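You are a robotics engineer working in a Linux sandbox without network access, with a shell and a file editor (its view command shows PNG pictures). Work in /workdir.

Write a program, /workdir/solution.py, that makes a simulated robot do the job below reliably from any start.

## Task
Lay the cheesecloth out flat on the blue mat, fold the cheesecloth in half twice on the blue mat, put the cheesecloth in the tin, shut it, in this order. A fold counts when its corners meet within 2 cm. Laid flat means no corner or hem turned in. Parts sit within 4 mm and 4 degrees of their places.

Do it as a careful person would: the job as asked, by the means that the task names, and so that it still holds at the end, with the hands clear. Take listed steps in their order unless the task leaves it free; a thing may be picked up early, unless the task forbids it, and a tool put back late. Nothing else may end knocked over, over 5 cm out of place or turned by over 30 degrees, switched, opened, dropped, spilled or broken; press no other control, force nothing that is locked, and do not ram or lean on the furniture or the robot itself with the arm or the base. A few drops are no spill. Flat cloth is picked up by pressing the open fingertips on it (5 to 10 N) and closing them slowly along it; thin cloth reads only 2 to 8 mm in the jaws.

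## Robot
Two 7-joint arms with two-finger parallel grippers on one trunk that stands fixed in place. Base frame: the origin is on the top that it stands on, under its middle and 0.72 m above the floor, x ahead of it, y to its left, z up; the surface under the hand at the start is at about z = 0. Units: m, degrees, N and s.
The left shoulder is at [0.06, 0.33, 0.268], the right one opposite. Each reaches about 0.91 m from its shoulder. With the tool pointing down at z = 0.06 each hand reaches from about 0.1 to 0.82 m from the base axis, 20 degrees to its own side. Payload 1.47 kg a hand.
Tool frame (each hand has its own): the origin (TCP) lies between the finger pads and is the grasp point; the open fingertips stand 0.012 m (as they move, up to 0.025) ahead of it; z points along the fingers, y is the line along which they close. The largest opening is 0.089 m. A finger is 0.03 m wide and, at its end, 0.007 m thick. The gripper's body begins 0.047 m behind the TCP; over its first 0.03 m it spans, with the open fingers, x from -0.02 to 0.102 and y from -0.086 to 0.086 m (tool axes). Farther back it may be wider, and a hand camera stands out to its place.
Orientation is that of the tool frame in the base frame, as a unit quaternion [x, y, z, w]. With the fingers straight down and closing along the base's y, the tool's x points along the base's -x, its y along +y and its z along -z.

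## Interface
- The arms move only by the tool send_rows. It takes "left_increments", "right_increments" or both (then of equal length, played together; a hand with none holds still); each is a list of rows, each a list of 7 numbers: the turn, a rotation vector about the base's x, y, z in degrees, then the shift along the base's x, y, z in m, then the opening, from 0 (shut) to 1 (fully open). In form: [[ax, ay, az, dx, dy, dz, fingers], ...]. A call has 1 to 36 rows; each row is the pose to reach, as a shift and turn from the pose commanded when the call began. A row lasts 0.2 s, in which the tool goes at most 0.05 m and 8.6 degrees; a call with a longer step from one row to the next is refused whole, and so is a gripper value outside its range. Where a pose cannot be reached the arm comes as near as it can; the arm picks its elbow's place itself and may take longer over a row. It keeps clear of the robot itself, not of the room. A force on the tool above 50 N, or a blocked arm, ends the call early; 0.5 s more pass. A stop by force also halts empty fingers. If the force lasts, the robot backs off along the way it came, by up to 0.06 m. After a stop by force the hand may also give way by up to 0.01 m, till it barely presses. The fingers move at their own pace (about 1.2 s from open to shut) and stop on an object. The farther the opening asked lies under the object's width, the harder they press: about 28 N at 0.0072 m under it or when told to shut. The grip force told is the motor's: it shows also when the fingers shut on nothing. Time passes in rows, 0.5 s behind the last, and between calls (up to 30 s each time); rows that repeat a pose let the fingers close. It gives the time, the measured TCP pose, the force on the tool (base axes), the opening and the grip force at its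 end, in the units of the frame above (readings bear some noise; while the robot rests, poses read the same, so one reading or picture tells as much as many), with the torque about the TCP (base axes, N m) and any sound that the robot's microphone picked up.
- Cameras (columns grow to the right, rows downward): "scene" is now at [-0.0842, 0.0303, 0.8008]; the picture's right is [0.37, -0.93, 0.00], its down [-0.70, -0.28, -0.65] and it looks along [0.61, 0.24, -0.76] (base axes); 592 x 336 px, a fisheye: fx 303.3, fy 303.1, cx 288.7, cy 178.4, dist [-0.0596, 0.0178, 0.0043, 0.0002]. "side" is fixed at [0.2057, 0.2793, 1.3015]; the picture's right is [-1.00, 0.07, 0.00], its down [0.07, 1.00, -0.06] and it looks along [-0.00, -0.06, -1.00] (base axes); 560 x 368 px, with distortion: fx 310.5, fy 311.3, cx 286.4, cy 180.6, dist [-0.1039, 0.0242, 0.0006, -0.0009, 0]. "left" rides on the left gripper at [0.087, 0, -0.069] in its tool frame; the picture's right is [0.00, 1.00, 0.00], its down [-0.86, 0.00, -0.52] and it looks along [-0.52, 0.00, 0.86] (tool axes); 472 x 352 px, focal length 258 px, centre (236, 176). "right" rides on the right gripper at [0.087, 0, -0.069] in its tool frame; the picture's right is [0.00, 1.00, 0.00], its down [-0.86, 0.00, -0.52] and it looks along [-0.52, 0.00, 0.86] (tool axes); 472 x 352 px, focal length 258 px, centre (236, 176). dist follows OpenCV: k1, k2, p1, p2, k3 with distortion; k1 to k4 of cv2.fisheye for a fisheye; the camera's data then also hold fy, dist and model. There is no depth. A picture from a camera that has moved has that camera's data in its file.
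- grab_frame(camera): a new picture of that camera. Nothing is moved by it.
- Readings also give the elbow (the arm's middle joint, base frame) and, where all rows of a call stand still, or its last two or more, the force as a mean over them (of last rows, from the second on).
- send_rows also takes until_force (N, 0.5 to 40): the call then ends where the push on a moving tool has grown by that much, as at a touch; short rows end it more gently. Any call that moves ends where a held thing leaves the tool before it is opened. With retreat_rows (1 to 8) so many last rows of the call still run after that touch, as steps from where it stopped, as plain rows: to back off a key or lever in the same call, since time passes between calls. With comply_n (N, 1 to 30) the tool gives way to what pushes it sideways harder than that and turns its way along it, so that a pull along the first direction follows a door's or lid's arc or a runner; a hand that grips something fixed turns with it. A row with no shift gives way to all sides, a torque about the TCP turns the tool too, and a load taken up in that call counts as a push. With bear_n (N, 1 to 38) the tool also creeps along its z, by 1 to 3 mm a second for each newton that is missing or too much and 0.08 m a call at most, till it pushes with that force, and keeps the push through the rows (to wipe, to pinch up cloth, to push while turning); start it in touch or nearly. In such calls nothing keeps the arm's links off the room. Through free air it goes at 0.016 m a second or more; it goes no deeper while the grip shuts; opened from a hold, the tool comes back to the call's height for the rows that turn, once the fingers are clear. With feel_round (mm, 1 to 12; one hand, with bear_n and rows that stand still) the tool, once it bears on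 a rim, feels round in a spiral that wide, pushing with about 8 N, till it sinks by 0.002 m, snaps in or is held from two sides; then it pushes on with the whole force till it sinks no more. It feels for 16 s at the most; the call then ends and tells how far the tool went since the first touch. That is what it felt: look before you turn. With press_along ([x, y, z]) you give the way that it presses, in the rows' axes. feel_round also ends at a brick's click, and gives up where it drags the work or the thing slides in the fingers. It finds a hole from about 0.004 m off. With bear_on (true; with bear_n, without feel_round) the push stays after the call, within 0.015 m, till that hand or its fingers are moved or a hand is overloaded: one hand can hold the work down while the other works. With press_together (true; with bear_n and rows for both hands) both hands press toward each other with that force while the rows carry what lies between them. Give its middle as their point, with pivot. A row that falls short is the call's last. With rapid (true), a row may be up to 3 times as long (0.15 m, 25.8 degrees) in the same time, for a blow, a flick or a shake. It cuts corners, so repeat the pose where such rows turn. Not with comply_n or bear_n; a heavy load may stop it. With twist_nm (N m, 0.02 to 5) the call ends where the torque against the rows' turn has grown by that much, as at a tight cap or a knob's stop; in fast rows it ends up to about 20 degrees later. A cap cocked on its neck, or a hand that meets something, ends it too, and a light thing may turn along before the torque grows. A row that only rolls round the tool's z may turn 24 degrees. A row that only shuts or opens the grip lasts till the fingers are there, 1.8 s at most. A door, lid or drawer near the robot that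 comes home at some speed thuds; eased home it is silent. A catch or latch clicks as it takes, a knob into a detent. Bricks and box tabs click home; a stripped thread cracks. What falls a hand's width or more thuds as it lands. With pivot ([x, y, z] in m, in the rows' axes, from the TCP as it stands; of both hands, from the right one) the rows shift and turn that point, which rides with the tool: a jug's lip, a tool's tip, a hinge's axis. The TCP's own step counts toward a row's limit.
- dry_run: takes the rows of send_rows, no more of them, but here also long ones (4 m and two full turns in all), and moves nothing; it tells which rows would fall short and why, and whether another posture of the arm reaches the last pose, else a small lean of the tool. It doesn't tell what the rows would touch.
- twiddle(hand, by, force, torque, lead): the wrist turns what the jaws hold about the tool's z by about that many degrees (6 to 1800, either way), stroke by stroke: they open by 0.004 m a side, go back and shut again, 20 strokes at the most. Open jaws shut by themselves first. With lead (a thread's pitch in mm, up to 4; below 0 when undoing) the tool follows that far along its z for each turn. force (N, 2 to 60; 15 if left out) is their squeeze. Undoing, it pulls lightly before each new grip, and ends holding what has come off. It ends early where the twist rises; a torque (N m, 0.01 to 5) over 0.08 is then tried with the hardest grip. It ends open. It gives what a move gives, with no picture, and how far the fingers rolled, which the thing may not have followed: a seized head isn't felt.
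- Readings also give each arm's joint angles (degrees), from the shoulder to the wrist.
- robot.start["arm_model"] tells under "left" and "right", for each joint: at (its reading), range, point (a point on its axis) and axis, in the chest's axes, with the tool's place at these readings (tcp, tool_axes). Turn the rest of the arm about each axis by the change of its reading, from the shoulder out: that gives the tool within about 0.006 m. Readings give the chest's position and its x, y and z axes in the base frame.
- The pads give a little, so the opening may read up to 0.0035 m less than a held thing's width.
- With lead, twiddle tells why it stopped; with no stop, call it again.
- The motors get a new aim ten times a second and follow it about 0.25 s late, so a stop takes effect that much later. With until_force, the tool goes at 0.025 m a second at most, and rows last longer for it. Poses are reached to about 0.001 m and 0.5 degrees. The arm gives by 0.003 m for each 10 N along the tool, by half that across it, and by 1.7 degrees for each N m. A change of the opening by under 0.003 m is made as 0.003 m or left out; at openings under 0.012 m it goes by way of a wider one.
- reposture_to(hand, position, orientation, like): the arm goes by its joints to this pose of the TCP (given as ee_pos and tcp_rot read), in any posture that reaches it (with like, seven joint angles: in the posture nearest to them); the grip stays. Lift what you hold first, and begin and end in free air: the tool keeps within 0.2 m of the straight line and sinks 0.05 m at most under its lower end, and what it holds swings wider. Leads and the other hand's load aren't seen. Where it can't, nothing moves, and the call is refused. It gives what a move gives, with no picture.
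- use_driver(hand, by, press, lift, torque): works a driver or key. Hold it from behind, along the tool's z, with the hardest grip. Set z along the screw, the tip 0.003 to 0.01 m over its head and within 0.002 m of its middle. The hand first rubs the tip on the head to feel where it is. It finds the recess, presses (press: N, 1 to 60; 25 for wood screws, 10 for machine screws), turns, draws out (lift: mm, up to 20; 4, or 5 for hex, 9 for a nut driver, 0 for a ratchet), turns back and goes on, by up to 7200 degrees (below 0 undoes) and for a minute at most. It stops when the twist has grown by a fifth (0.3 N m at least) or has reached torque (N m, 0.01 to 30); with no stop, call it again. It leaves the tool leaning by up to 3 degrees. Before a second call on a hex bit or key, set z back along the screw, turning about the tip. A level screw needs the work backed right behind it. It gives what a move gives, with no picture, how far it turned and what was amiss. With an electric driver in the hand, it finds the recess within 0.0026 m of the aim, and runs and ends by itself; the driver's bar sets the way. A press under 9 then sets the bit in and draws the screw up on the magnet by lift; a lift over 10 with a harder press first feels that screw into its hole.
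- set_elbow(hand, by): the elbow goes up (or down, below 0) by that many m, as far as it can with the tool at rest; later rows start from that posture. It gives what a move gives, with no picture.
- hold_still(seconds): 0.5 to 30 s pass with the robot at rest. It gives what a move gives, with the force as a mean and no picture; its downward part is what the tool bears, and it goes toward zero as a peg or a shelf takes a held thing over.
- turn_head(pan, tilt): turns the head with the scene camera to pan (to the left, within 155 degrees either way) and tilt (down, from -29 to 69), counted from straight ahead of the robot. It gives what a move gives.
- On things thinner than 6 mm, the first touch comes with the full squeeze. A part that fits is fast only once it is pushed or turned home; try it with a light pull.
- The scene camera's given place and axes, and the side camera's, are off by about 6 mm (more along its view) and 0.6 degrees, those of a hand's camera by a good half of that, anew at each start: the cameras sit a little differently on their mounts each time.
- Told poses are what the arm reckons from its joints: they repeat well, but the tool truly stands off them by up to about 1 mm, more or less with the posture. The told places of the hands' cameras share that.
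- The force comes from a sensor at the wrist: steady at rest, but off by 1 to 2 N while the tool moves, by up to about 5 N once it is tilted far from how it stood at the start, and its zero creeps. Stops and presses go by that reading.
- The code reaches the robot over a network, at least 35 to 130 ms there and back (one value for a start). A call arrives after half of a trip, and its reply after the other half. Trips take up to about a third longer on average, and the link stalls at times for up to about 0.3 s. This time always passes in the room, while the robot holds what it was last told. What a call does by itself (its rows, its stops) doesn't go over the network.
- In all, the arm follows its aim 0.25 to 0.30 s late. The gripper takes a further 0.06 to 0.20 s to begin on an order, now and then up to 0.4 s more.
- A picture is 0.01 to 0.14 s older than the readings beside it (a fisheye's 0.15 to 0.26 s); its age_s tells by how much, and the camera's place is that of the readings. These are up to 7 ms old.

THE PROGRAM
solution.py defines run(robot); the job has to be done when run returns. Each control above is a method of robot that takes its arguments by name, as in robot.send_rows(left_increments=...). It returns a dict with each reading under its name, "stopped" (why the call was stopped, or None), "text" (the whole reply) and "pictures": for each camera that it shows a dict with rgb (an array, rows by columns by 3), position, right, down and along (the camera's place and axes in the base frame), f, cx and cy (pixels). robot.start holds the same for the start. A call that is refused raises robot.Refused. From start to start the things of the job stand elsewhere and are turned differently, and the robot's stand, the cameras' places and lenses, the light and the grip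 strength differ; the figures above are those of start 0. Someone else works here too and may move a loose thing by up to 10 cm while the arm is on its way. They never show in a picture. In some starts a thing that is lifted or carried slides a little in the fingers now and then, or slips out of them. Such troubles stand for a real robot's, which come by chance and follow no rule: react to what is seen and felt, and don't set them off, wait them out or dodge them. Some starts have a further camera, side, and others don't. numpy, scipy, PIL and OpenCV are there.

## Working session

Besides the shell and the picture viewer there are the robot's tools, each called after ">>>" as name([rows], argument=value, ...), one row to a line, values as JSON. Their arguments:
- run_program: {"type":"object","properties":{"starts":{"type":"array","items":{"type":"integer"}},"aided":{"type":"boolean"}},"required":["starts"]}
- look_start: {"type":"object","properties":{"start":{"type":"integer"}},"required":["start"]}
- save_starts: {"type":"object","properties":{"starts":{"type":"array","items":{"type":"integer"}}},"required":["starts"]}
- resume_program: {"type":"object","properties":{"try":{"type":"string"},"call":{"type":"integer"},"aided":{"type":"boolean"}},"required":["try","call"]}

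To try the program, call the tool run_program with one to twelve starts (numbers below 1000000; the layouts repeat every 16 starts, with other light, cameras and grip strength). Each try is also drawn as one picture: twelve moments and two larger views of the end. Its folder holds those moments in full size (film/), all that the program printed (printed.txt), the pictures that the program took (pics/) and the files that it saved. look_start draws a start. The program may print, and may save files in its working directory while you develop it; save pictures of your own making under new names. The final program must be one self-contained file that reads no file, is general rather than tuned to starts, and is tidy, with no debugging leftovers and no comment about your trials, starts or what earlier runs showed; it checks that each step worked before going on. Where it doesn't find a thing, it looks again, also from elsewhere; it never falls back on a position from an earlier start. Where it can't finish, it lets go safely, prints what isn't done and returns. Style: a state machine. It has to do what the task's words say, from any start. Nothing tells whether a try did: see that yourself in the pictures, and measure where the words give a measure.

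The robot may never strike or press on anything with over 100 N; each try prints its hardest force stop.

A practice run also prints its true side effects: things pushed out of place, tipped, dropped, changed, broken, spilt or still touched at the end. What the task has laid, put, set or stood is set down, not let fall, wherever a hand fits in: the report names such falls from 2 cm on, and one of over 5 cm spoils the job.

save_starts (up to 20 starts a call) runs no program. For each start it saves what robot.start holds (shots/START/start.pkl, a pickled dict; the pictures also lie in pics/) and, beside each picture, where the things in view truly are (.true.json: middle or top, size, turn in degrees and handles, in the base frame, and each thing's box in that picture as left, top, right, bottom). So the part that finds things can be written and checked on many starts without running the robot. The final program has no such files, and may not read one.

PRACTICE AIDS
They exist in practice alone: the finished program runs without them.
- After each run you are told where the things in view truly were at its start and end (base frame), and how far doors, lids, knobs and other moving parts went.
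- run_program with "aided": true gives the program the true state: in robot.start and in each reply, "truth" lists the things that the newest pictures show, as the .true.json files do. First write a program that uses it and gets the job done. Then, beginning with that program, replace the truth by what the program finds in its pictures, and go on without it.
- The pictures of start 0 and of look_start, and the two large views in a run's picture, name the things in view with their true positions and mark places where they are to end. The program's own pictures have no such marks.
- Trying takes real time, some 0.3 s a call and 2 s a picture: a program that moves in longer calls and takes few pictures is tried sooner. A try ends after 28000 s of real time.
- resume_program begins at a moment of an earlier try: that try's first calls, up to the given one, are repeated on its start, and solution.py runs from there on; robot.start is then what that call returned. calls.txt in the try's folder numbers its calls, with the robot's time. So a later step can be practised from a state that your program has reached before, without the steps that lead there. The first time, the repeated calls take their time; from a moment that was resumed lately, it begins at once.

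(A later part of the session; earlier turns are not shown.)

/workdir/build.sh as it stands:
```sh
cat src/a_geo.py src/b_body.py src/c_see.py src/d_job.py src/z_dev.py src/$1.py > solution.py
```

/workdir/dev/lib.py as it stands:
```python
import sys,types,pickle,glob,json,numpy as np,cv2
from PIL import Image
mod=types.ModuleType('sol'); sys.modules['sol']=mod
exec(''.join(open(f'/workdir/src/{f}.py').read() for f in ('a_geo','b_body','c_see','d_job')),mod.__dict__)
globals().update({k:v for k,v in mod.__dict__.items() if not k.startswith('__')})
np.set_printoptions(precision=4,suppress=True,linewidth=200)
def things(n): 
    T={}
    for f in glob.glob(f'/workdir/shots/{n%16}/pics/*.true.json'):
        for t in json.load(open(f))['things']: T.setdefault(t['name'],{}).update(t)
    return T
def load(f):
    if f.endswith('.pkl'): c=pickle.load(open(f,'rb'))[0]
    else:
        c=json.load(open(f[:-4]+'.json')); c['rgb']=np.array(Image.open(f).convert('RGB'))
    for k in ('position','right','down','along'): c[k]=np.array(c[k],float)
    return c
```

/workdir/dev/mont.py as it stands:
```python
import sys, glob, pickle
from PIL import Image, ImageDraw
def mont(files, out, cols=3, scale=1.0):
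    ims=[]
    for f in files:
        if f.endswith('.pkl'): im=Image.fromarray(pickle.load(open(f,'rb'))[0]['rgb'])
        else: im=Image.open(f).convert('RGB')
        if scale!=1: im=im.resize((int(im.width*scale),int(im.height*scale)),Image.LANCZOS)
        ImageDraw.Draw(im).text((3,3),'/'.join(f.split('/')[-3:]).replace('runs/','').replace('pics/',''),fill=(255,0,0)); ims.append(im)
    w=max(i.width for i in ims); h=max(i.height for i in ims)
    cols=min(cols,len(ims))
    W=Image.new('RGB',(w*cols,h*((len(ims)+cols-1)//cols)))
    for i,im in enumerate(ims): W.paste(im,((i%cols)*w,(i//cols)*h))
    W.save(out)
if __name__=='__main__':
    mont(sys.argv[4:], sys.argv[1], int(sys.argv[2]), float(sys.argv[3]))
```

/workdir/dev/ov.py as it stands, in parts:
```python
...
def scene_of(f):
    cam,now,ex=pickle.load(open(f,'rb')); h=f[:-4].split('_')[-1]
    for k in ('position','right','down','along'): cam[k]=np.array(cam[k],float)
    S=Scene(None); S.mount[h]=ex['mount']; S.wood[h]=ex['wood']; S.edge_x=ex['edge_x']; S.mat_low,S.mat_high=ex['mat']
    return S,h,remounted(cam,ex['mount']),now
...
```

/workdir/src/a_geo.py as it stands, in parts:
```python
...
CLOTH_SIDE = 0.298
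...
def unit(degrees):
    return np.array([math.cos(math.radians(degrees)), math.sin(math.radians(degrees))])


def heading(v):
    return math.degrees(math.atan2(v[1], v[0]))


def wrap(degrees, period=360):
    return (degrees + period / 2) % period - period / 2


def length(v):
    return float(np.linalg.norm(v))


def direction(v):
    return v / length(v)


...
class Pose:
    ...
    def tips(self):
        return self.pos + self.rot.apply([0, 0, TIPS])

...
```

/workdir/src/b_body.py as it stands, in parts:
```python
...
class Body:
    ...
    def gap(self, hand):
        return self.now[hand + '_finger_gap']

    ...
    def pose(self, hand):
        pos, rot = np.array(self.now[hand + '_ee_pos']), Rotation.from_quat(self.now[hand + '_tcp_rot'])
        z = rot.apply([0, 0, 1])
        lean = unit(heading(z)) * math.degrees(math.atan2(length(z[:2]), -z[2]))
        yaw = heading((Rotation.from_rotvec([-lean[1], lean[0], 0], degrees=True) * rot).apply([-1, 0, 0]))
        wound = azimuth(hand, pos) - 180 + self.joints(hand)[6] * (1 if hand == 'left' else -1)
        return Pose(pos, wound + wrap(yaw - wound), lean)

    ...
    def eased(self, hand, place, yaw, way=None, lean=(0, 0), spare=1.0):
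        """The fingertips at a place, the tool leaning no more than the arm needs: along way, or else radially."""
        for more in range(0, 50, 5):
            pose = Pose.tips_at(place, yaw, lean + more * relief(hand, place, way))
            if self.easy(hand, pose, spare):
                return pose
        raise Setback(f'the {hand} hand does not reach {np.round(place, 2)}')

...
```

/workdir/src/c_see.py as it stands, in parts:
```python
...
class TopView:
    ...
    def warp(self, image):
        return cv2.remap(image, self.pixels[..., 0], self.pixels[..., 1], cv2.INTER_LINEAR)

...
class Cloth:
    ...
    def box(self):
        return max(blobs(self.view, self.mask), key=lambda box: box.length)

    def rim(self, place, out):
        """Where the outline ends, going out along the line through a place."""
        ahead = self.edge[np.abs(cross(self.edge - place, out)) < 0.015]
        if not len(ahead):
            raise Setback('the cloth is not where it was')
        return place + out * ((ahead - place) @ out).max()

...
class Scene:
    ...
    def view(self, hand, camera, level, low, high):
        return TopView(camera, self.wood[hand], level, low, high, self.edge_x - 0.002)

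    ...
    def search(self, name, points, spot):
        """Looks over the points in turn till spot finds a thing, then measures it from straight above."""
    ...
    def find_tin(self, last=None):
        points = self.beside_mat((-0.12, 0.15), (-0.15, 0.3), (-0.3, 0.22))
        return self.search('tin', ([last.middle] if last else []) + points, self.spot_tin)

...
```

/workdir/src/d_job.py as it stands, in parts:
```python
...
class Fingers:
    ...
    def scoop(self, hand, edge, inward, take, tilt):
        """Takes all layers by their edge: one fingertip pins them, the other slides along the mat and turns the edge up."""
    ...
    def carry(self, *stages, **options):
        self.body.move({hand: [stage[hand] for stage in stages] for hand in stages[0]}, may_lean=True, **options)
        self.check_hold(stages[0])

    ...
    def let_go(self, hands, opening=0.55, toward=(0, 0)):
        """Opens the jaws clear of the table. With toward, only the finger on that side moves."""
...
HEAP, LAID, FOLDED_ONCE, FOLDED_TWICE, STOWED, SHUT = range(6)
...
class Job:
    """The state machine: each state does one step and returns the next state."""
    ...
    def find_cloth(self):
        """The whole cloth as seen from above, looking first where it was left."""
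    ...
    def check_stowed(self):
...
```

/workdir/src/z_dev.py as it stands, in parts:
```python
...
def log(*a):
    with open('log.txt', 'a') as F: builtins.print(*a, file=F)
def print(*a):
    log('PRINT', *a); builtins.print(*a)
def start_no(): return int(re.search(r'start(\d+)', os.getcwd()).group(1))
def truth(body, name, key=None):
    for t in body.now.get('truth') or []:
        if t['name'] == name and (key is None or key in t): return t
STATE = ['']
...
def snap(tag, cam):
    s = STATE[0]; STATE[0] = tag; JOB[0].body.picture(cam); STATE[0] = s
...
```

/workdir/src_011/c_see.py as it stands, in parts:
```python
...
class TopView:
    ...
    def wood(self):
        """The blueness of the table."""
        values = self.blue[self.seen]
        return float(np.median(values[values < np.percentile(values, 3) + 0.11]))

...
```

```bash
cd /workdir; cat > dev/seq.py <<'E'
import sys,re,glob,numpy as np
for d in sys.argv[1:]:
    out=[]; st=''
    for l in open(d+'/log.txt'):
        m=re.match(r'[\d.]+ == (\w+) \(stage (\d); call (\d+)',l)
        if m:
            st=m[1]; stage=int(m[2]); a={'take_heap':'\n   H','draw_out':'d','take_trailing_corner':'T','halve':'hv','take_side_corner':'S','lay':'L','smooth':'sm','fold_once':'F1','fold_twice':'F2','stow':'ST','check_stowed':'cs','take_lid':'lid','shut':'shut','fetch_back':'FB'}.get(st)
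            if a: out.append(a+(f'@{m[3]}' if st in('take_heap','lay','fold_once','fold_twice','stow','take_lid') else ''))
            first=True; continue
        if l.startswith('     span'): out.append('s'+l.split()[1][2:])
        elif l.startswith('     pinch'): out.append('p'+'/'.join('%.0f'%(float(x)*1e4) for x in re.findall(r': ([\d.e-]+)',l)))
        elif l.startswith('     scoop'): out.append('sc%.0f'%(float(l.split()[1])*1e4))
        elif l.startswith('PRINT') and ':' in l: out.append('!'+l.split(': ',1)[1].strip()[:28]+'!')
        m=re.match(r'[\d.]+ pic (\d+) (\w+) own (\[\[.*\]\]) open ([\d.]+)',l)
        if m and m[2] in('assess','check_stowed') and first and stage>0:
            first=False; c=np.array(eval(m[3]))[:,:2]; D=np.linalg.norm(c[:,None]-c,axis=2); s=np.sort(D[np.triu_indices(4,1)])
            out.append(f'[{m[1]}:'+(f'open {m[4]}' if stage==1 else f'{s[0]*1e3:.0f},{s[1]*1e3:.0f}' if stage==2 else f'{s[-1]*1e3:.0f}')+']')
    print(d[5:],' '.join(out))
E
python3 dev/seq.py runs/018_*
```

```text
018_start101 
   H@23 p28 d T p28 s361 hv S p31 L@48 s214 [13:open 0.98] F1@59 p28/28 s281 [14:17,30] !the cloth does not lie as it! 
   H@79 p28 d T p36 s262 d T !stopped in row 1 (left hand)! 
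   H@117 p39 d T p36 s294 d T p25 s353 hv S p36 L@155 s213 [23:open 0.96] sm [24:open 0.98] sm [25:open 0.99] !the cloth does not lie as it! 
   H@181 p28 d T p28 s361 hv S p36 L@210 s213 [30:open 0.98] sm [31:open 0.98] sm [32:open 0.98] !the cloth does not lie as it! !lay the cloth out flat, fold!
018_start102 
   H@23 p32 d T p28 s345 d T p28 s363 hv S p28 L@61 s212 [14:open 0.98] F1@71 p28/28 s283 [15:7,8] F2@89 sc38 [20:13] ST@103 !a layer was left lying! [24:20] ST@118 sc35 cs [30:168] !the packet does not lie fold! 
   H@146 p0 !the heap was missed! 
   H@154 p0 !the heap was missed! !lay the cloth out flat, fold!
018_start104 
   H@21 p29 d T p29 s376 hv S p40 L@46 s213 [12:open 0.98] F1@58 p29/29 s280 [13:3,5] F2@75 sc23 [18:18] ST@89 !a layer was left lying! [22:23] ST@104 sc36 cs [28:23] lid@124 shut
018_start105 
   H@21 p25 d T p32 s384 hv S p36 L@46 s213 [12:open 0.96] sm [13:open 0.99] F1@65 p29/32 s279 [14:5,9] F2@83 !a layer was left lying! [17:4,10] F2@95 sc25 [22:8] ST@109 sc47 cs [28:57] lid@129 shut
018_start106 
   H@21 p27 d T p27 s362 hv S p39 L@46 s212 [12:open 0.98] F1@56 p33/33 s281 [13:3,6] F2@74 sc36 [18:29] !the cloth does not lie as it! 
   H@91 p24 d T p27 s263 d T p33 s367 hv S p36 L@132 s212 [23:open 0.98] F1@142 p27/27 s282 [24:9,10] F2@160 sc27 [29:36] ST@174 sc36 cs [35:131] lid@194 shut
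018_start107 
   H@21 p15 d T p33 s341 d T p30 s353 hv S p30 L@59 s220 [13:open 0.69] !the cloth does not lie as it! 
   H@73 p30 d T p4 p4 p0 !the corner was missed! 
   H@113 p30 d T p37 s349 hv S p19 L@143 s222 [23:open 0.84] !the cloth does not lie as it! 
   H@155 p30 d T p30 s368 hv S p30 L@182 s222 [27:open 0.85] !the cloth does not lie as it! !lay the cloth out flat, fold!
018_start108 
   H@21 p29 d T p29 s349 hv S p40 L@46 s212 [12:open 0.99] F1@58 p29/29 s269 [13:7,11] F2@75 sc29 [18:136] !the cloth does not lie as it! 
   H@92 p19 d T p29 s245 d T p29 s352 hv S p29 L@132 s227 [23:open 0.95] sm !the right hand fell short of! [24:open 0.95] sm !the right hand fell short of! [25:open 0.95] !the cloth does not lie as it! !lay the cloth out flat, fold!
018_start109 
   H@21 p29 d T p29 s362 hv S p32 L@46 s213 [12:open 0.98] sm [13:open 1.0] F1@66 p29/29 s280 [14:3,5] F2@83 sc29 [19:16] ST@97 !a layer was left lying! [23:29] ST@112 sc40 cs [29:24] lid@131 shut
018_start110 
   H@23 p27 d T p27 s358 hv S p33 L@48 s212 [13:open 0.98] F1@60 p27/27 s280 [14:6,8] F2@77 sc45 [19:101] ST@91 !a layer was left lying! [23:98] ST@105 sc48 cs [29:103] lid@124 !the handle was missed! cs [33:103] lid@139 shut !the lid is not in sight! cs [55:103] !the tin is not in sight! !shut the tin!
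018_start111 
   H@21 p29 d T p29 s364 hv S p36 L@46 s213 [12:open 0.98] F1@58 p29/29 s270 [13:5,6] F2@75 sc32 [18:27] !the cloth does not lie as it! 
   H@92 p16 d T p32 s243 d T p36 s393 hv S p32 L@132 s240 !the hands do not hold the en! 
   H@141 p29 d T p32 s295 d T p29 s324 d T p32 s331 d T p29 s334 d T p32 s346 hv S p32 L@221 s198 [30:open 0.98] sm [32:open 0.99] sm [34:open 0.98] !the cloth does not lie as it! 
   H@254 p29 d T p23 s368 hv S p32 L@283 s213 [40:open 0.97] sm !the right hand fell short of! !fold it once, fold it again,!
018_start112 
   H@23 p29 d T p35 s366 hv S p32 L@48 s212 [13:open 0.98] sm [14:open 1.0] sm [15:open 1.0] F1@71 p29/26 s279 [16:7,24] F2@89 sc29 [21:126] !the cloth does not lie as it! 
   H@106 p32 d T !the hands would come too nea! !the hands would come too nea! !the hands would come too nea! !the hands would come too nea! !lay the cloth out flat, fold!
018_start113 
   H@21 p29 d T p0 p4 p23 s350 hv S p32 L@60 s213 [14:open 0.99] F1@72 p23/29 s267 [15:2,9] F2@89 sc23 [20:134] ST@103 !a layer was left lying! [24:134] ST@118 !a layer was left lying! [28:131] ST@133 sc40 cs [34:139] lid@153 shut
```

```bash
cd /workdir/dev; python3 mont.py /tmp/a.png 4 0.75 ../runs/018_start108/p01[5-8]_*.pkl ../runs/018_start110/p01[6-9]_*.pkl ../runs/018_start112/p0{18,19,20,21}_*.pkl ../runs/018_start113/p0{17,18,19,20}_*.pkl ../runs/018_start106/p0{26,27,28,29}_*.pkl
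```

```text
(no output)
```

View /tmp/a.png

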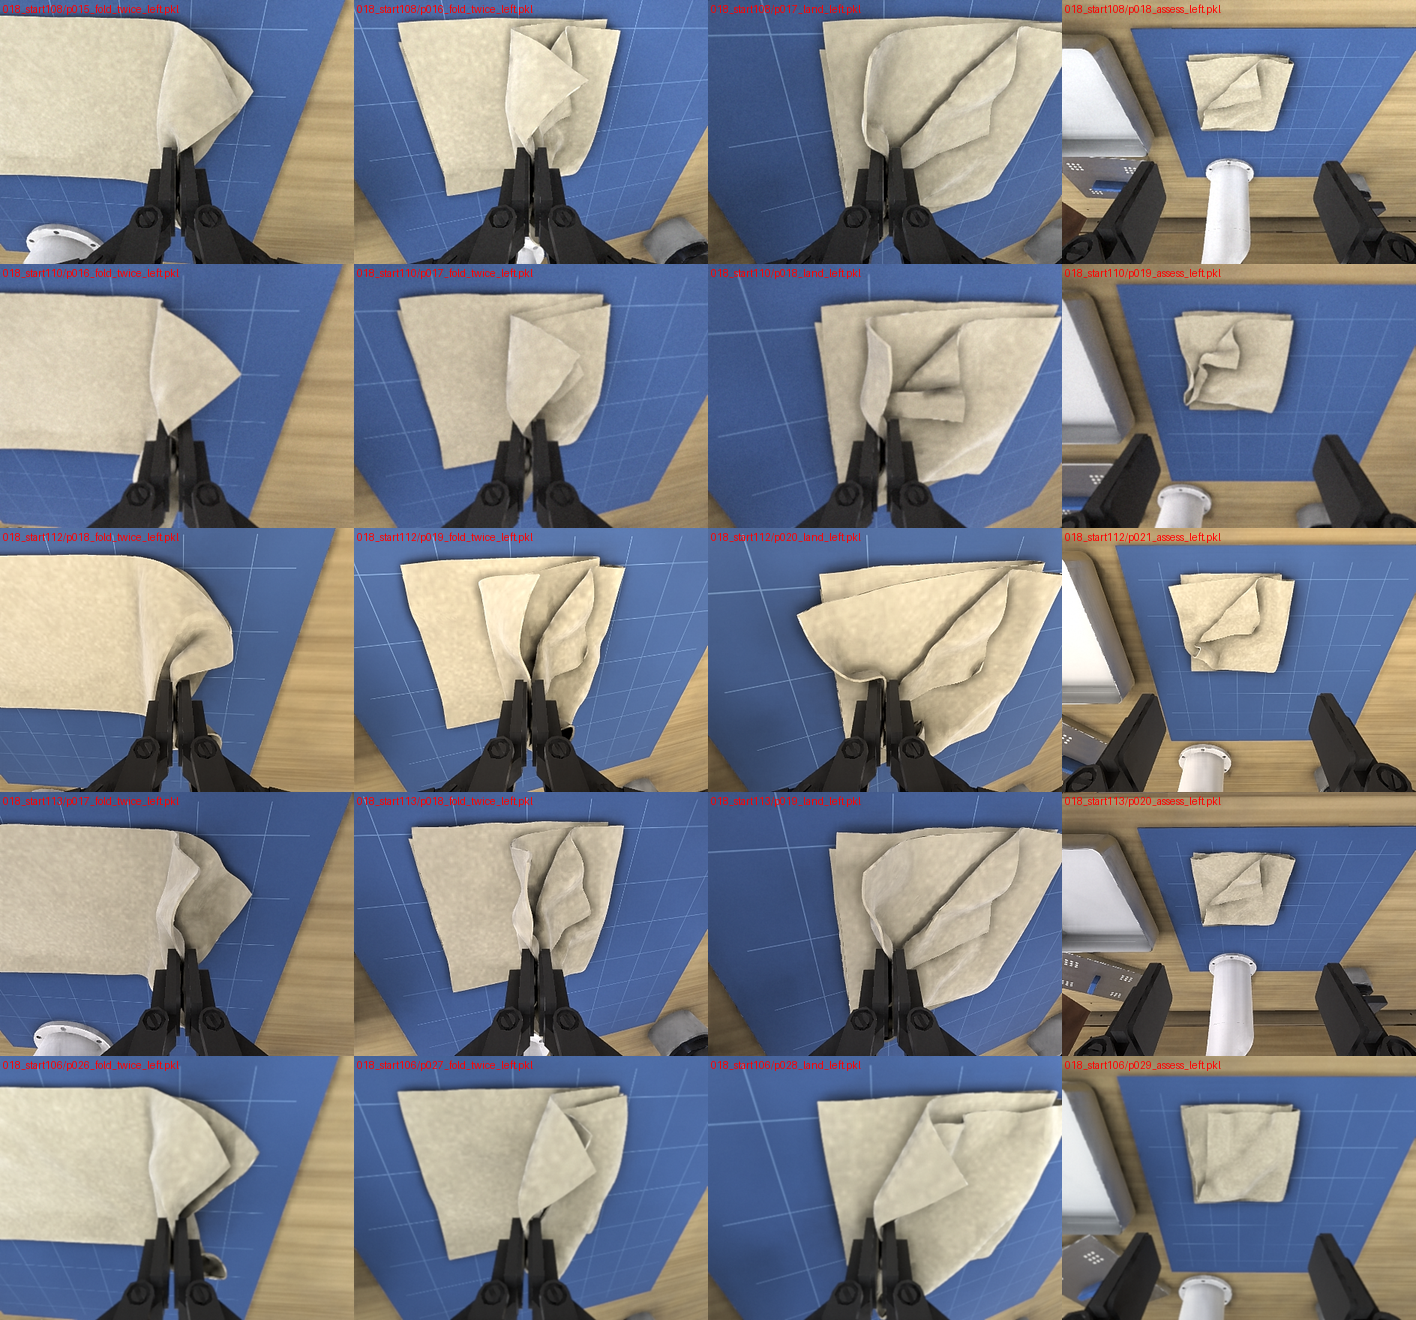

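```bash
cd /workdir; ls runs | grep "^01[678]" | tr '\n' ' '; sed -n '100,105p' runs/018_start113/calls.txt | cut -c1-150; sed -n '100,104p' runs/018_start113/moves.txt | cut -c1-150; python3 -c "
import pickle; s=pickle.load(open('shots/0/start.pkl','rb')); print(s['arm_model']['left']['range'])"
cat > src/z_resume.py <<'E'

import glob
def resumed(robot, tag):
    """fills in what a resumed start lacks; gives the saved calibration"""
    n = start_no(); first = pickle.load(open(f'/workdir/shots/{n if os.path.exists(f"/workdir/shots/{n}") else n % 16}/start.pkl', 'rb'))
    pk = {f: pickle.load(open(f, 'rb')) for f in sorted(glob.glob(f'/workdir/runs/{tag}_start{n}/p0*.pkl')) if 'survey' not in f}
    t = robot.start.get('time')
    now = min((p[1] for p in pk.values()), key=lambda x: abs(x['time'] - t))
    for k, v in {**first, **now}.items(): robot.start.setdefault(k, v)
    job = Job(robot); s = job.scene
    for f, p in pk.items():
        h = f[:-4].split('_')[-1]; s.mount[h], s.wood[h], s.edge_x, (s.mat_low, s.mat_high) = p[2]['mount'], p[2]['wood'], p[2]['edge_x'], p[2]['mat']
    job.surveyed = True; job.body.elbow_limit = s.mat_high[0] - 0.58
    job.cloth_at = np.array(truth(job.body, 'cheesecloth')['centre'][:2]) if truth(job.body, 'cheesecloth') else (s.mat_low + s.mat_high) / 2
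    return job
def spread(body):
    c = np.array(truth(body, 'cheesecloth')['own_corners']); d = np.linalg.norm(c[:, None] - c, axis=2).max()
    return f'spread {d*1e3:.0f} rel {((c - c[c[:, 2].argmin()]) * 1e3).round().astype(int).tolist()}'
E
cat > src/x6.py <<'E'
exec(open('/workdir/src/z_resume.py').read())
def setup(job): pass
LEFT_LYING = -1
def cycle(job, take, tilt, into_tin):
    body, fingers, scene = job.body, job.fingers, job.scene
    cloth = job.cloth = job.find_cloth(); box = cloth.box(); log('RES before', spread(body))
    if into_tin: tin = scene.find_tin()
    along = unit(wrap(box.yaw, 90) + 90)
    fingers.scoop('left', cloth.rim(box.middle, -along), along, take, tilt)
    here, drop = body.pose('left'), CLOTH_SIDE / 2 + 0.004 - take
    fingers.carry({'left': body.eased('left', [*(here.tips[:2] + along * 0.05), drop + 0.09], here.yaw)}, speed=0.1, wait=3)
    snap('hang', 'left'); log('RES hang', take, tilt, body.gap('left'), spread(body))
    middle, way = (tin.middle, unit(tin.yaw + 90)) if into_tin else (np.array([scene.mat_high[0] - 0.11, scene.mat_low[1] + 0.2]), unit(90))
    def at(offset, z): return {'left': body.eased('left', [*(middle + way * offset), z], here.yaw + wrap(heading(way) - heading(along)), spare=0.4)}
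    end = 0.078 - drop
    if into_tin:
        fingers.carry(at(0.15, drop + 0.09), at(0.15, drop + 0.025), speed=0.12, wait=2)
        fingers.carry(at(0.05, drop + 0.015), at(end + 0.035, 0.07), at(end + 0.01, 0.04), at(end, 0.014), speed=0.08)
    else:
        fingers.carry(at(0.14, drop + 0.02), speed=0.12, wait=2)
        fingers.carry(at(0.09, drop - 0.03), at(end + 0.03, 0.035), at(end, 0.014), speed=0.1)
    snap('land', 'left')
    fingers.let_go(['left'], 0.4, -way)
    job.cloth_at = middle
def _run(robot):
    job = resumed(robot, '018'); job.stage = FOLDED_TWICE; STATE[0] = 'x'
    for take, tilt in ((0.035, 4), (0.03, 6), (0.04, 2)): cycle(job, take, tilt, False)
    cycle(job, 0.035, 4, True)
    job.check_stowed(); log('RES tin', spread(job.body))
    os.system('grep RES log.txt >> printed.txt')
E
sh build.sh x6
```

```text
018_start101 018_start102 018_start104 018_start105 018_start106 018_start107 018_start108 018_start109 018_start110 018_start111 018_start112 018_start113 100 210.5 s send_rows
101 212.0 s send_rows
102 213.6 s send_rows
103 213.8 s grab_frame
104 216.1 s send_rows
105 216.2 s grab_frame
210.5 +1.8 send_rows let_go<fold_twice | l [0.3026 0.3728 0.0285] -180 [  1. -20.] g36.0 J[11, -20, -40, 167, 10, 37, -34] F[-0.2, 0.1, 0.3]
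212.0 +1.5 send_rows move<withdraw<let_go<fold_twice | l [0.3026 0.3726 0.119 ] -180 [-10.  -2.] g36.0 J[4, -31, -14, 158, -7, 62, -3] F[-1.0, -0.3, 0
213.6 +1.6 send_rows move<go<look<find_cloth<assess | l [0.405  0.3085 0.2114] -180 [-15.  -0.] g88.8 J[10, -10, -7, 125, 0, 80, 4] F[-0.7, -0.2, -0.3
213.6 +0.0 grab_frame picture<camera<look<find_cloth<assess
216.1 +2.5 send_rows move<go<look<search<find_tin | l [0.2823 0.6013 0.2661] -180 [15. -0.] g88.8 J[-7, -45, -40, 139, -19, 68, -34] F[-0.4, 0.6, 0.5]
[[-175.0, 175.0], [-116.0, 118.0], [-175.0, 175.0], [-3.0, 181.0], [-175.0, 175.0], [-95.0, 178.0], [-175.0, 175.0]]
```

>>> resume_program(try="018_start113", call=102, aided=true)

```text
start 113: the program ran to its end; ended at 310 s after 67 calls; force stops 0; side effects: none; picture: runs/019_start113/film.png
truly, at the start (base frame, m): cheesecloth middle [0.208, -0.137, 0.018], its own corners [[0.127, -0.19, 0.001], [0.116, -0.099, 0.001], [0.158, -0.024, 0.002], [0.363, -0.167, 0.001]], 37% lying open; blue mat top [0.225, 0.25, 0.003], turned 90.0 degrees; tin top [0.302, 0.59, 0.004], turned 90.0 degrees; tin lid middle [0.008, 0.719, 0.02], turned -37.0 degrees; tin middle [0.302, 0.59, 0.025], turned 90.0 degrees
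truly, at the end (base frame, m): cheesecloth middle [0.309, 0.59, 0.01], its own corners [[0.349, 0.685, 0.005], [0.373, 0.671, 0.005], [0.37, 0.666, 0.008], [0.372, 0.65, 0.011]], 27% lying open; blue mat top [0.225, 0.25, 0.003], turned 90.0 degrees; tin top [0.302, 0.59, 0.004], turned 90.0 degrees; tin lid middle [0.008, 0.719, 0.02], turned -37.0 degrees; tin middle [0.302, 0.59, 0.025], turned 90.0 degrees
['check_stowed'] 1175
rel [[0, 0, 0], [7, -4, 0], [3, -1, 9], [-70, -113, 5]]
RES hang 0.035 4 0.004 spread 60 rel [[0, 0, 0], [21, 4, 14], [18, 18, 14], [43, 20, 36]]
RES before spread 46 rel [[0, 0, 0], [14, -11, 0], [13, -10, 4], [28, -36, 4]]
RES hang 0.03 6 0.01 spread 79 rel [[0, 0, 0], [31, 15, 20], [22, 37, 23], [39, 49, 48]]
RES before spread 49 rel [[0, 0, 0], [23, -5, 0], [20, -8, 4], [35, -34, 2]]
RES hang 0.04 2 0.0052 spread 60 rel [[0, 0, 0], [28, 5, 15], [22, 21, 15], [42, 22, 37]]
RES before spread 43 rel [[0, 0, 0], [22, -3, 0], [24, -5, 1], [34, -27, 2]]
RES hang 0.035 4 0.0056 spread 60 rel [[0, 0, 0], [31, 8, 10], [28, 25, 15], [40, 30, 33]]
RES tin spread 42 rel [[0, 0, 0], [24, -14, 0], [21, -19, 3], [23, -35, 6]]
```

```bash
cd /workdir; ls runs | tail -2; cat $(ls -d runs/* | tail -1)/log.txt | grep "RES\|Error\|Setback\|B(" | cut -c1-200
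```

```text
018_start113
019_start113
     B([0.3    0.3066] yaw 179.4 0.1617 x 0.1600 top 0.0000) fill 0.935 sight 1.00 sides [0.157 0.144 0.142 0.152]
RES before spread 134 rel [[0, 0, 0], [7, -4, 0], [3, -1, 9], [-70, -113, 5]]
     B([0.2995 0.3194] yaw 175.7 0.1700 x 0.1699 top 0.0000) fill 0.820 sight 0.77 sides [0.156 0.166 0.147 0.15 ]
     B([0.293  0.3559] yaw 141.9 0.1942 x 0.1378 top 0.0000) fill 0.624 sight 0.73 sides [0.149 0.077 0.185 0.136]
RES hang 0.035 4 0.004 spread 60 rel [[0, 0, 0], [21, 4, 14], [18, 18, 14], [43, 20, 36]]
     B([0.3057 0.2556] yaw 4.0 0.1707 x 0.1611 top 0.0000) fill 0.860 sight 1.00 sides [0.157 0.139 0.137 0.148]
RES before spread 46 rel [[0, 0, 0], [14, -11, 0], [13, -10, 4], [28, -36, 4]]
     B([0.3001 0.2634] yaw 179.0 0.1766 x 0.1626 top 0.0000) fill 0.794 sight 0.81 sides [0.154 0.152 0.143 0.152]
     B([0.2879 0.3111] yaw 2.4 0.1750 x 0.0835 top 0.0000) fill 0.682 sight 0.79 sides [0.157 0.018 0.17  0.075]
RES hang 0.03 6 0.01 spread 79 rel [[0, 0, 0], [31, 15, 20], [22, 37, 23], [39, 49, 48]]
     B([0.3022 0.252 ] yaw 2.7 0.1739 x 0.1619 top 0.0000) fill 0.881 sight 1.00 sides [0.161 0.141 0.146 0.155]
RES before spread 49 rel [[0, 0, 0], [23, -5, 0], [20, -8, 4], [35, -34, 2]]
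     B([0.2986 0.2593] yaw 179.0 0.1776 x 0.1667 top 0.0000) fill 0.814 sight 0.77 sides [0.156 0.16  0.15  0.151]
     B([0.299  0.3015] yaw 0.0 0.1720 x 0.0810 top 0.0000) fill 0.769 sight 0.84 sides [0.157 0.033 0.163 0.074]
RES hang 0.04 2 0.0052 spread 60 rel [[0, 0, 0], [28, 5, 15], [22, 21, 15], [42, 22, 37]]
     B([0.3027 0.2589] yaw 2.7 0.1751 x 0.1527 top 0.0000) fill 0.870 sight 1.00 sides [0.163 0.142 0.136 0.14 ]
RES before spread 43 rel [[0, 0, 0], [22, -3, 0], [24, -5, 1], [34, -27, 2]]
     tin (B([0.3025 0.59  ] yaw 0.0 0.2170 x 0.2160 top 0.0000), B([0.3025 0.5899] yaw -0.0 0.2169 x 0.2169 top 0.0000))
     B([0.2995 0.266 ] yaw 0.0 0.1790 x 0.1660 top 0.0000) fill 0.766 sight 0.81 sides [0.159 0.162 0.139 0.138]
     B([0.294  0.3133] yaw 167.5 0.1796 x 0.0909 top 0.0000) fill 0.631 sight 0.80 sides [0.149 0.028 0.178 0.093]
RES hang 0.035 4 0.0056 spread 60 rel [[0, 0, 0], [31, 8, 10], [28, 25, 15], [40, 30, 33]]
     tin (B([0.303 0.59 ] yaw 0.0 0.2160 x 0.2160 top 0.0000), B([0.3026 0.59  ] yaw 0.1 0.2164 x 0.2164 top 0.0000))
     B([0.3101 0.5959] yaw 100.3 0.1583 x 0.1498 top 0.0000) fill 0.906 sight 1.00 sides [0.146 0.133 0.133 0.136]
RES tin spread 42 rel [[0, 0, 0], [24, -14, 0], [21, -19, 3], [23, -35, 6]]
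```

```bash
cd /workdir/dev; ls ../runs/019_start113/*.pkl | wc -l; python3 mont.py /tmp/a.png 4 0.8 $(ls ../runs/019_start113/*.pkl | sed -n '2,13p')
```

```text
23
```

View /tmp/a.png

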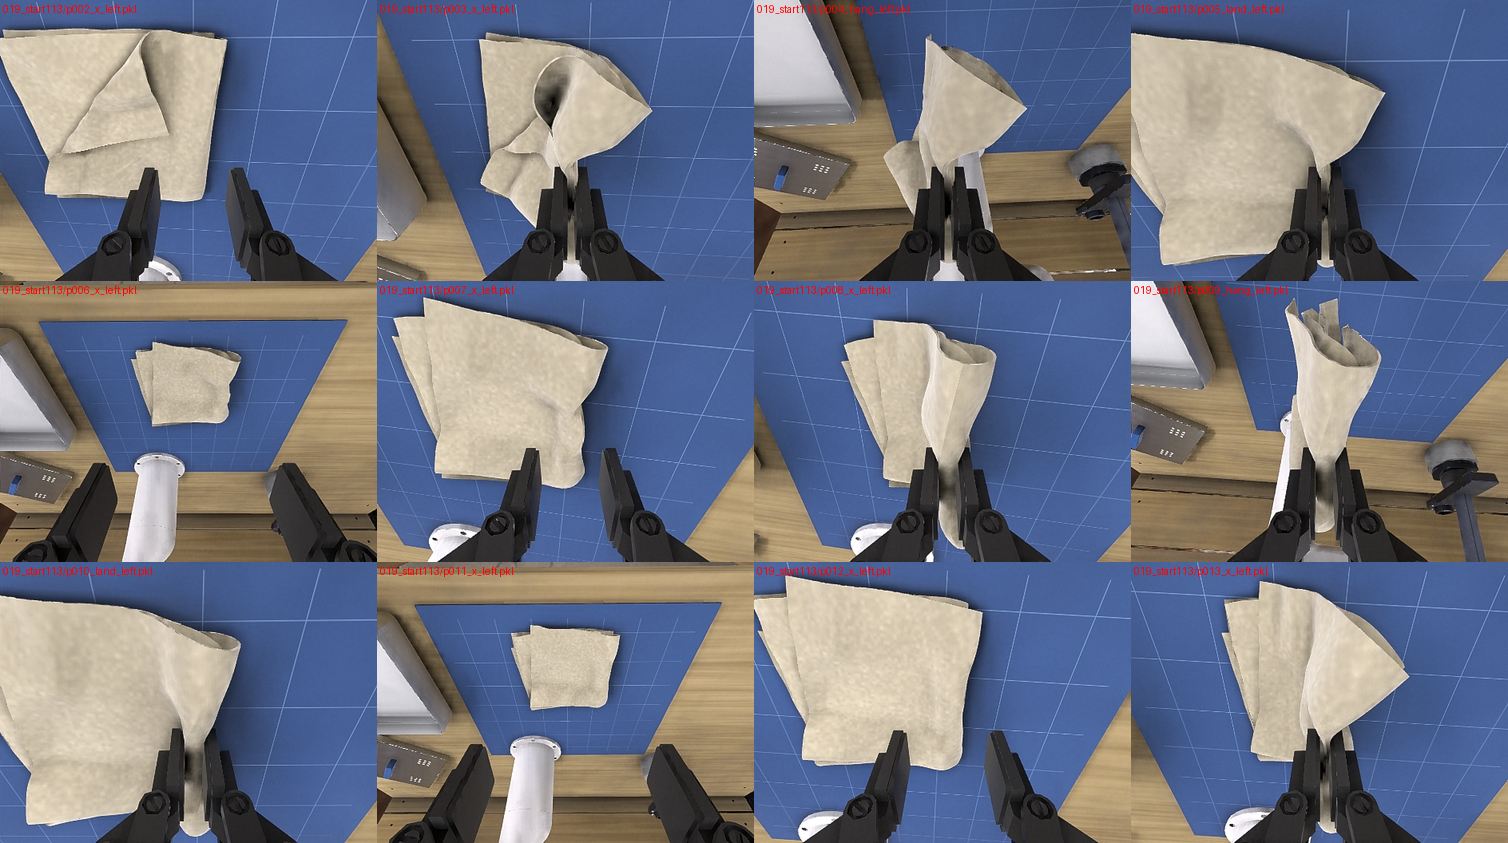

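```bash
cd /workdir/dev; python3 ov.py /tmp/a.png 4 0.85 ../runs/018_start101/p0{13,14,23,25,30,32}_*.pkl ../runs/018_start112/p0{15,16}_*.pkl ../runs/018_start107/p0{23,25,26,27}_*.pkl ../runs/018_start111/p0{30,34,40}_*.pkl ../runs/018_start108/p023_*.pkl; grep -A1 "pic \(14\|23\|25\|30\|32\) " ../runs/018_start101/log.txt | cut -c1-190;  grep -A1 "pic \(16\) " ../runs/018_start112/log.txt | cut -c1-190
```

```text
174.7 pic 14 assess own [[0.477, 0.385, 0.004], [0.484, 0.369, 0.006], [0.468, 0.073, 0.004], [0.477, 0.102, 0.004]] open 0.51 top 0.019
     B([0.4125 0.2287] yaw 89.8 0.3111 x 0.1639 top 0.0000) fill 0.909 sight 1.00 sides [0.142 0.3   0.137 0.309]
--
400.1 pic 23 assess own [[0.488, 0.074, 0.004], [0.219, 0.122, 0.004], [0.199, 0.372, 0.004], [0.479, 0.353, 0.02]] open 0.96 top 0.021
     B([0.3474 0.2241] yaw 178.7 0.3004 x 0.2958 top 0.0000) fill 0.963 sight 1.00 sides [0.289 0.263 0.293 0.282]
--
419.4 pic 25 assess own [[0.478, 0.053, 0.004], [0.208, 0.055, 0.005], [0.156, 0.314, 0.004], [0.438, 0.327, 0.02]] open 0.99 top 0.02
     B([0.3173 0.1824] yaw 5.2 0.3058 x 0.2986 top 0.0000) fill 0.955 sight 1.00 sides [0.292 0.265 0.303 0.283]
--
527.9 pic 30 assess own [[0.46, 0.408, 0.004], [0.488, 0.117, 0.004], [0.204, 0.074, 0.006], [0.197, 0.341, 0.016]] open 0.98 top 0.017
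     B([0.3345 0.2394] yaw 8.1 0.3040 x 0.2985 top 0.0000) fill 0.950 sight 1.00 sides [0.288 0.274 0.286 0.29 ]
--
549.7 pic 32 assess own [[0.461, 0.407, 0.004], [0.491, 0.113, 0.004], [0.204, 0.074, 0.006], [0.197, 0.341, 0.016]] open 0.98 top 0.016
     B([0.3354 0.2391] yaw 7.8 0.3037 x 0.2998 top 0.0000) fill 0.951 sight 1.00 sides [0.289 0.273 0.289 0.293]
190.7 pic 16 assess own [[0.474, 0.33, 0.004], [0.481, 0.329, 0.004], [0.481, 0.034, 0.004], [0.462, 0.048, 0.006]] open 0.51 top 0.019
     B([0.4056 0.181 ] yaw 89.6 0.3051 x 0.1574 top 0.0000) fill 0.965 sight 1.00 sides [0.149 0.304 0.151 0.294]
```

View /tmp/a.png

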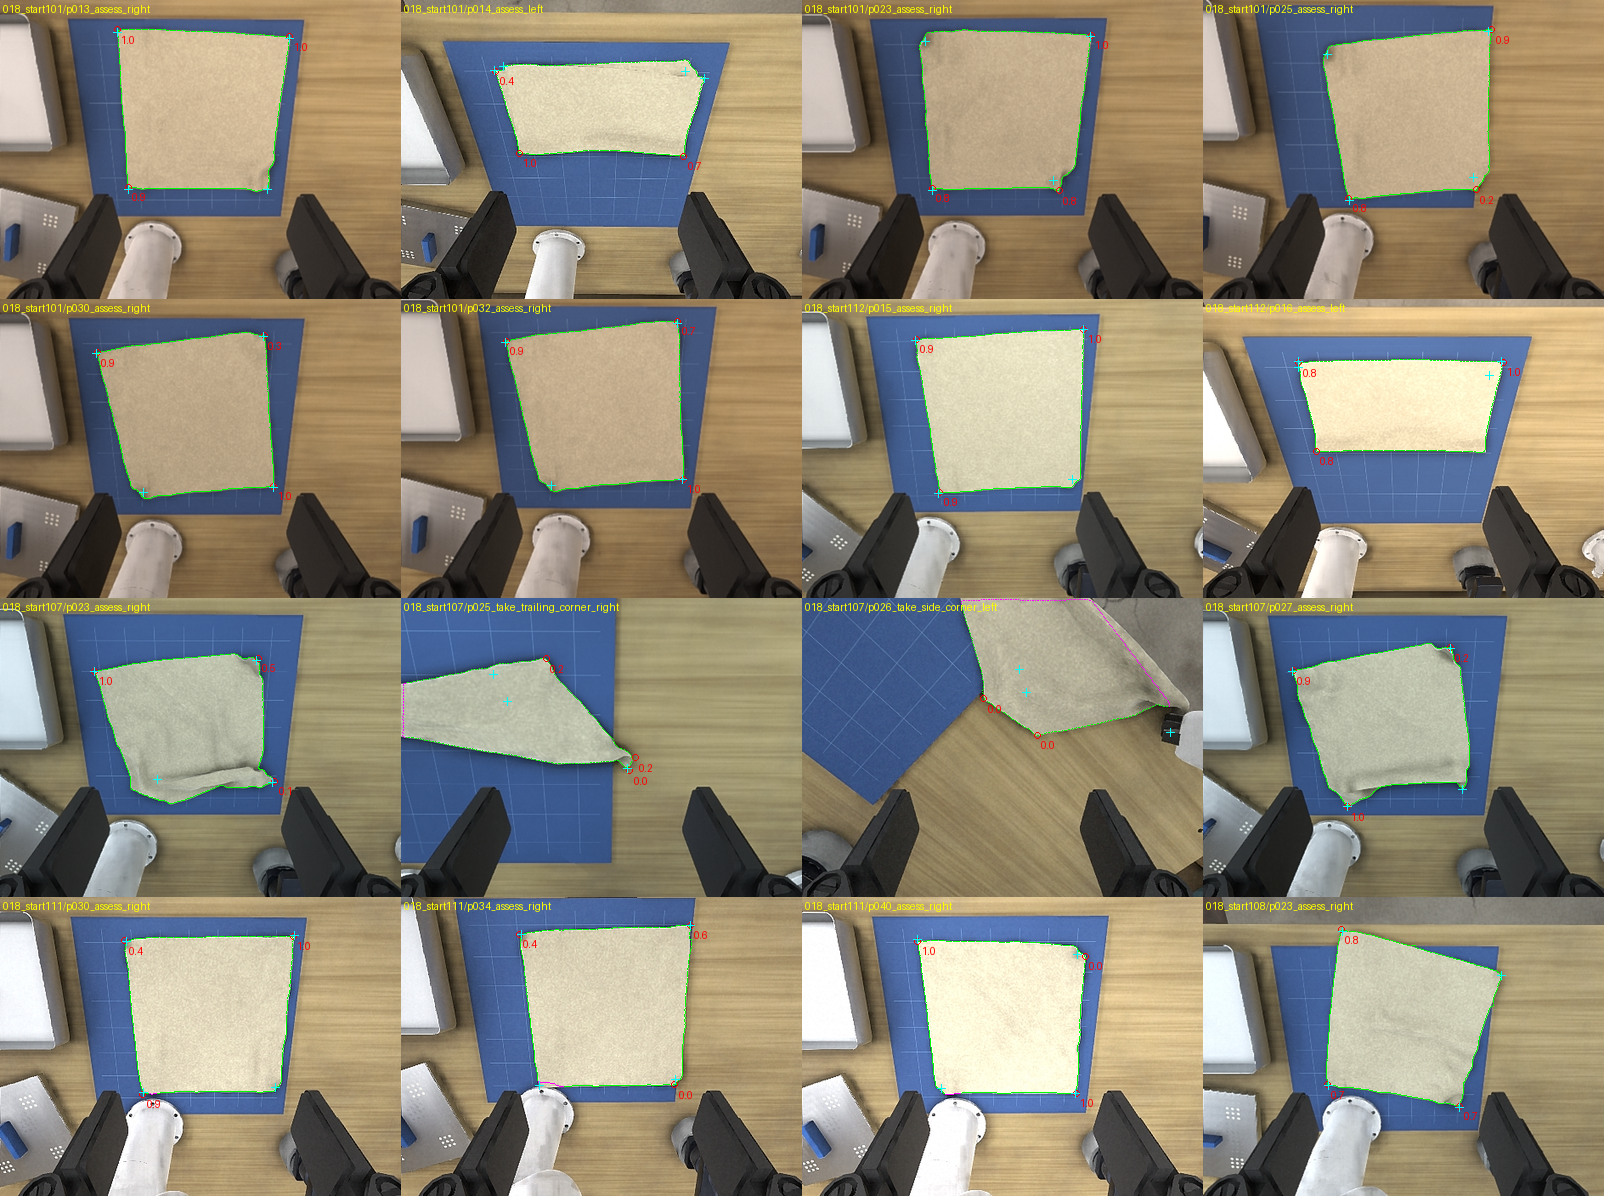

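```bash
cd /workdir/dev; cat > t10.py <<'E'
from ov import *
import re
crops=[]
for d in sorted(glob.glob('../runs/01[34589]_*')):
    L=open(d+'/log.txt').read()
    m=re.search(r'== lay .*?== assess \(stage 1.*?pic (\d+) assess own (\[\[.*?\]\]) open ([\d.]+)',L,re.S)
    if not m: continue
    c=np.array(eval(m[2])); mid=c.mean(0)
    o=[c[np.argmax(c[:,:2]@unit(a))] for a in (135,-135,-45,45)]
    u=direction(o[3][:2]-o[2][:2]); back=np.array([-u[1],u[0]]); fm=(o[2][:2]+o[3][:2])/2
    dev=lambda p,s: np.r_[0.298-(p[:2]-fm)@back, 0.149-s*((p[:2]-fm)@u), p[2]-0.004]*1e3
    print(d[8:],m[3],'far',round(length(o[3][:2]-o[2][:2])*1e3),[int(o[k][2]*1e3-4) for k in (3,2)],'NL',dev(o[0],1).round().astype(int),'NR',dev(o[1],-1).round().astype(int), 'yaw %.0f'%(heading(u)-90))
    f=glob.glob(f'{d}/p{int(m[1]):03d}_*')[0]; S,h,cam,now=scene_of(f)
    row=[]
    for p in o[:2]:
        v=S.view(h,cam,0.004,p[:2]+[-0.02,-0.045],p[:2]+[0.0695,0.0445]); im=v.warp(cam['rgb'])[::-1,::-1]
        row.append(cv2.resize(im,(126,126),interpolation=cv2.INTER_CUBIC))
    t=np.ascontiguousarray(np.hstack(row)); cv2.putText(t,d[8:].replace('start',''),(2,10),0,0.4,(255,0,0)); crops.append(t)
while len(crops)%6: crops.append(crops[0]*0)
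Image.fromarray(np.vstack([np.hstack(crops[i:i+6]) for i in range(0,len(crops),6)])).save('/tmp/a.png')
E
python3 t10.py
```

```text
013_start1 0.98 far 293 [-3, 11] NL [3 9 2] NR [18  1  0] yaw -6
013_start6 0.98 far 293 [2, 5] NL [6 4 3] NR [8 3 0] yaw -1
014_start1 0.99 far 293 [-1, 7] NL [6 3 1] NR [6 5 0] yaw -5
014_start2 0.98 far 295 [3, 0] NL [7 3 0] NR [7 3 0] yaw 0
014_start3 0.98 far 293 [2, 8] NL [6 7 3] NR [11  1  0] yaw 0
014_start4 0.98 far 292 [2, 0] NL [3 3 1] NR [4 3 0] yaw 0
014_start5 0.74 far 190 [0, 0] NL [91 28  0] NR [ 4 38  2] yaw -3
014_start6 0.98 far 294 [1, 0] NL [4 1 1] NR [5 6 0] yaw 0
015_start2 0.98 far 290 [2, 9] NL [4 5 4] NR [17 -1  0] yaw -1
015_start3 0.98 far 292 [0, 8] NL [6 8 0] NR [10 -3  0] yaw -0
015_start4 0.98 far 294 [1, 0] NL [7 2 2] NR [5 5 0] yaw -0
015_start5 0.98 far 293 [1, 0] NL [5 5 2] NR [6 6 0] yaw 0
015_start6 0.92 far 289 [0, 3] NL [ 3 20  4] NR [69 -1 24] yaw -11
015_start7 0.98 far 294 [2, 0] NL [6 3 0] NR [8 5 0] yaw 0
018_start101 0.98 far 295 [1, 0] NL [4 3 0] NR [12  5  0] yaw -2
018_start102 0.98 far 292 [0, 7] NL [6 5 0] NR [10  3  0] yaw -0
018_start104 0.98 far 292 [0, 7] NL [5 7 0] NR [ 8 -1  0] yaw -0
018_start105 0.96 far 294 [6, 0] NL [5 8 0] NR [18  3  0] yaw -2
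018_start106 0.98 far 293 [1, 7] NL [5 6 2] NR [10 -2  0] yaw -1
018_start107 0.69 far 0 [1, 1] NL [-9223372036854775808 -9223372036854775808                    0] NR [-9223372036854775808 -9223372036854775808                    0] yaw nan
018_start108 0.99 far 295 [0, 0] NL [5 7 0] NR [ 6 -2  0] yaw -4
018_start109 0.98 far 294 [2, 6] NL [4 5 2] NR [18  1  0] yaw -1
018_start110 0.98 far 295 [2, 0] NL [6 3 2] NR [8 5 0] yaw -1
018_start111 0.98 far 294 [0, 0] NL [5 2 0] NR [5 3 0] yaw -0
018_start112 0.98 far 293 [0, 0] NL [7 0 3] NR [17 22  0] yaw -0
018_start113 0.99 far 291 [-3, 6] NL [ 7 10  5] NR [ 7 -2  0] yaw -4<string>:51: RuntimeWarning: invalid value encountered in divide
/workdir/dev/t10.py:12: RuntimeWarning: invalid value encountered in cast
  print(d[8:],m[3],'far',round(length(o[3][:2]-o[2][:2])*1e3),[int(o[k][2]*1e3-4) for k in (3,2)],'NL',dev(o[0],1).round().astype(int),'NR',dev(o[1],-1).round().astype(int), 'yaw %.0f'%(heading(u)-90))
```

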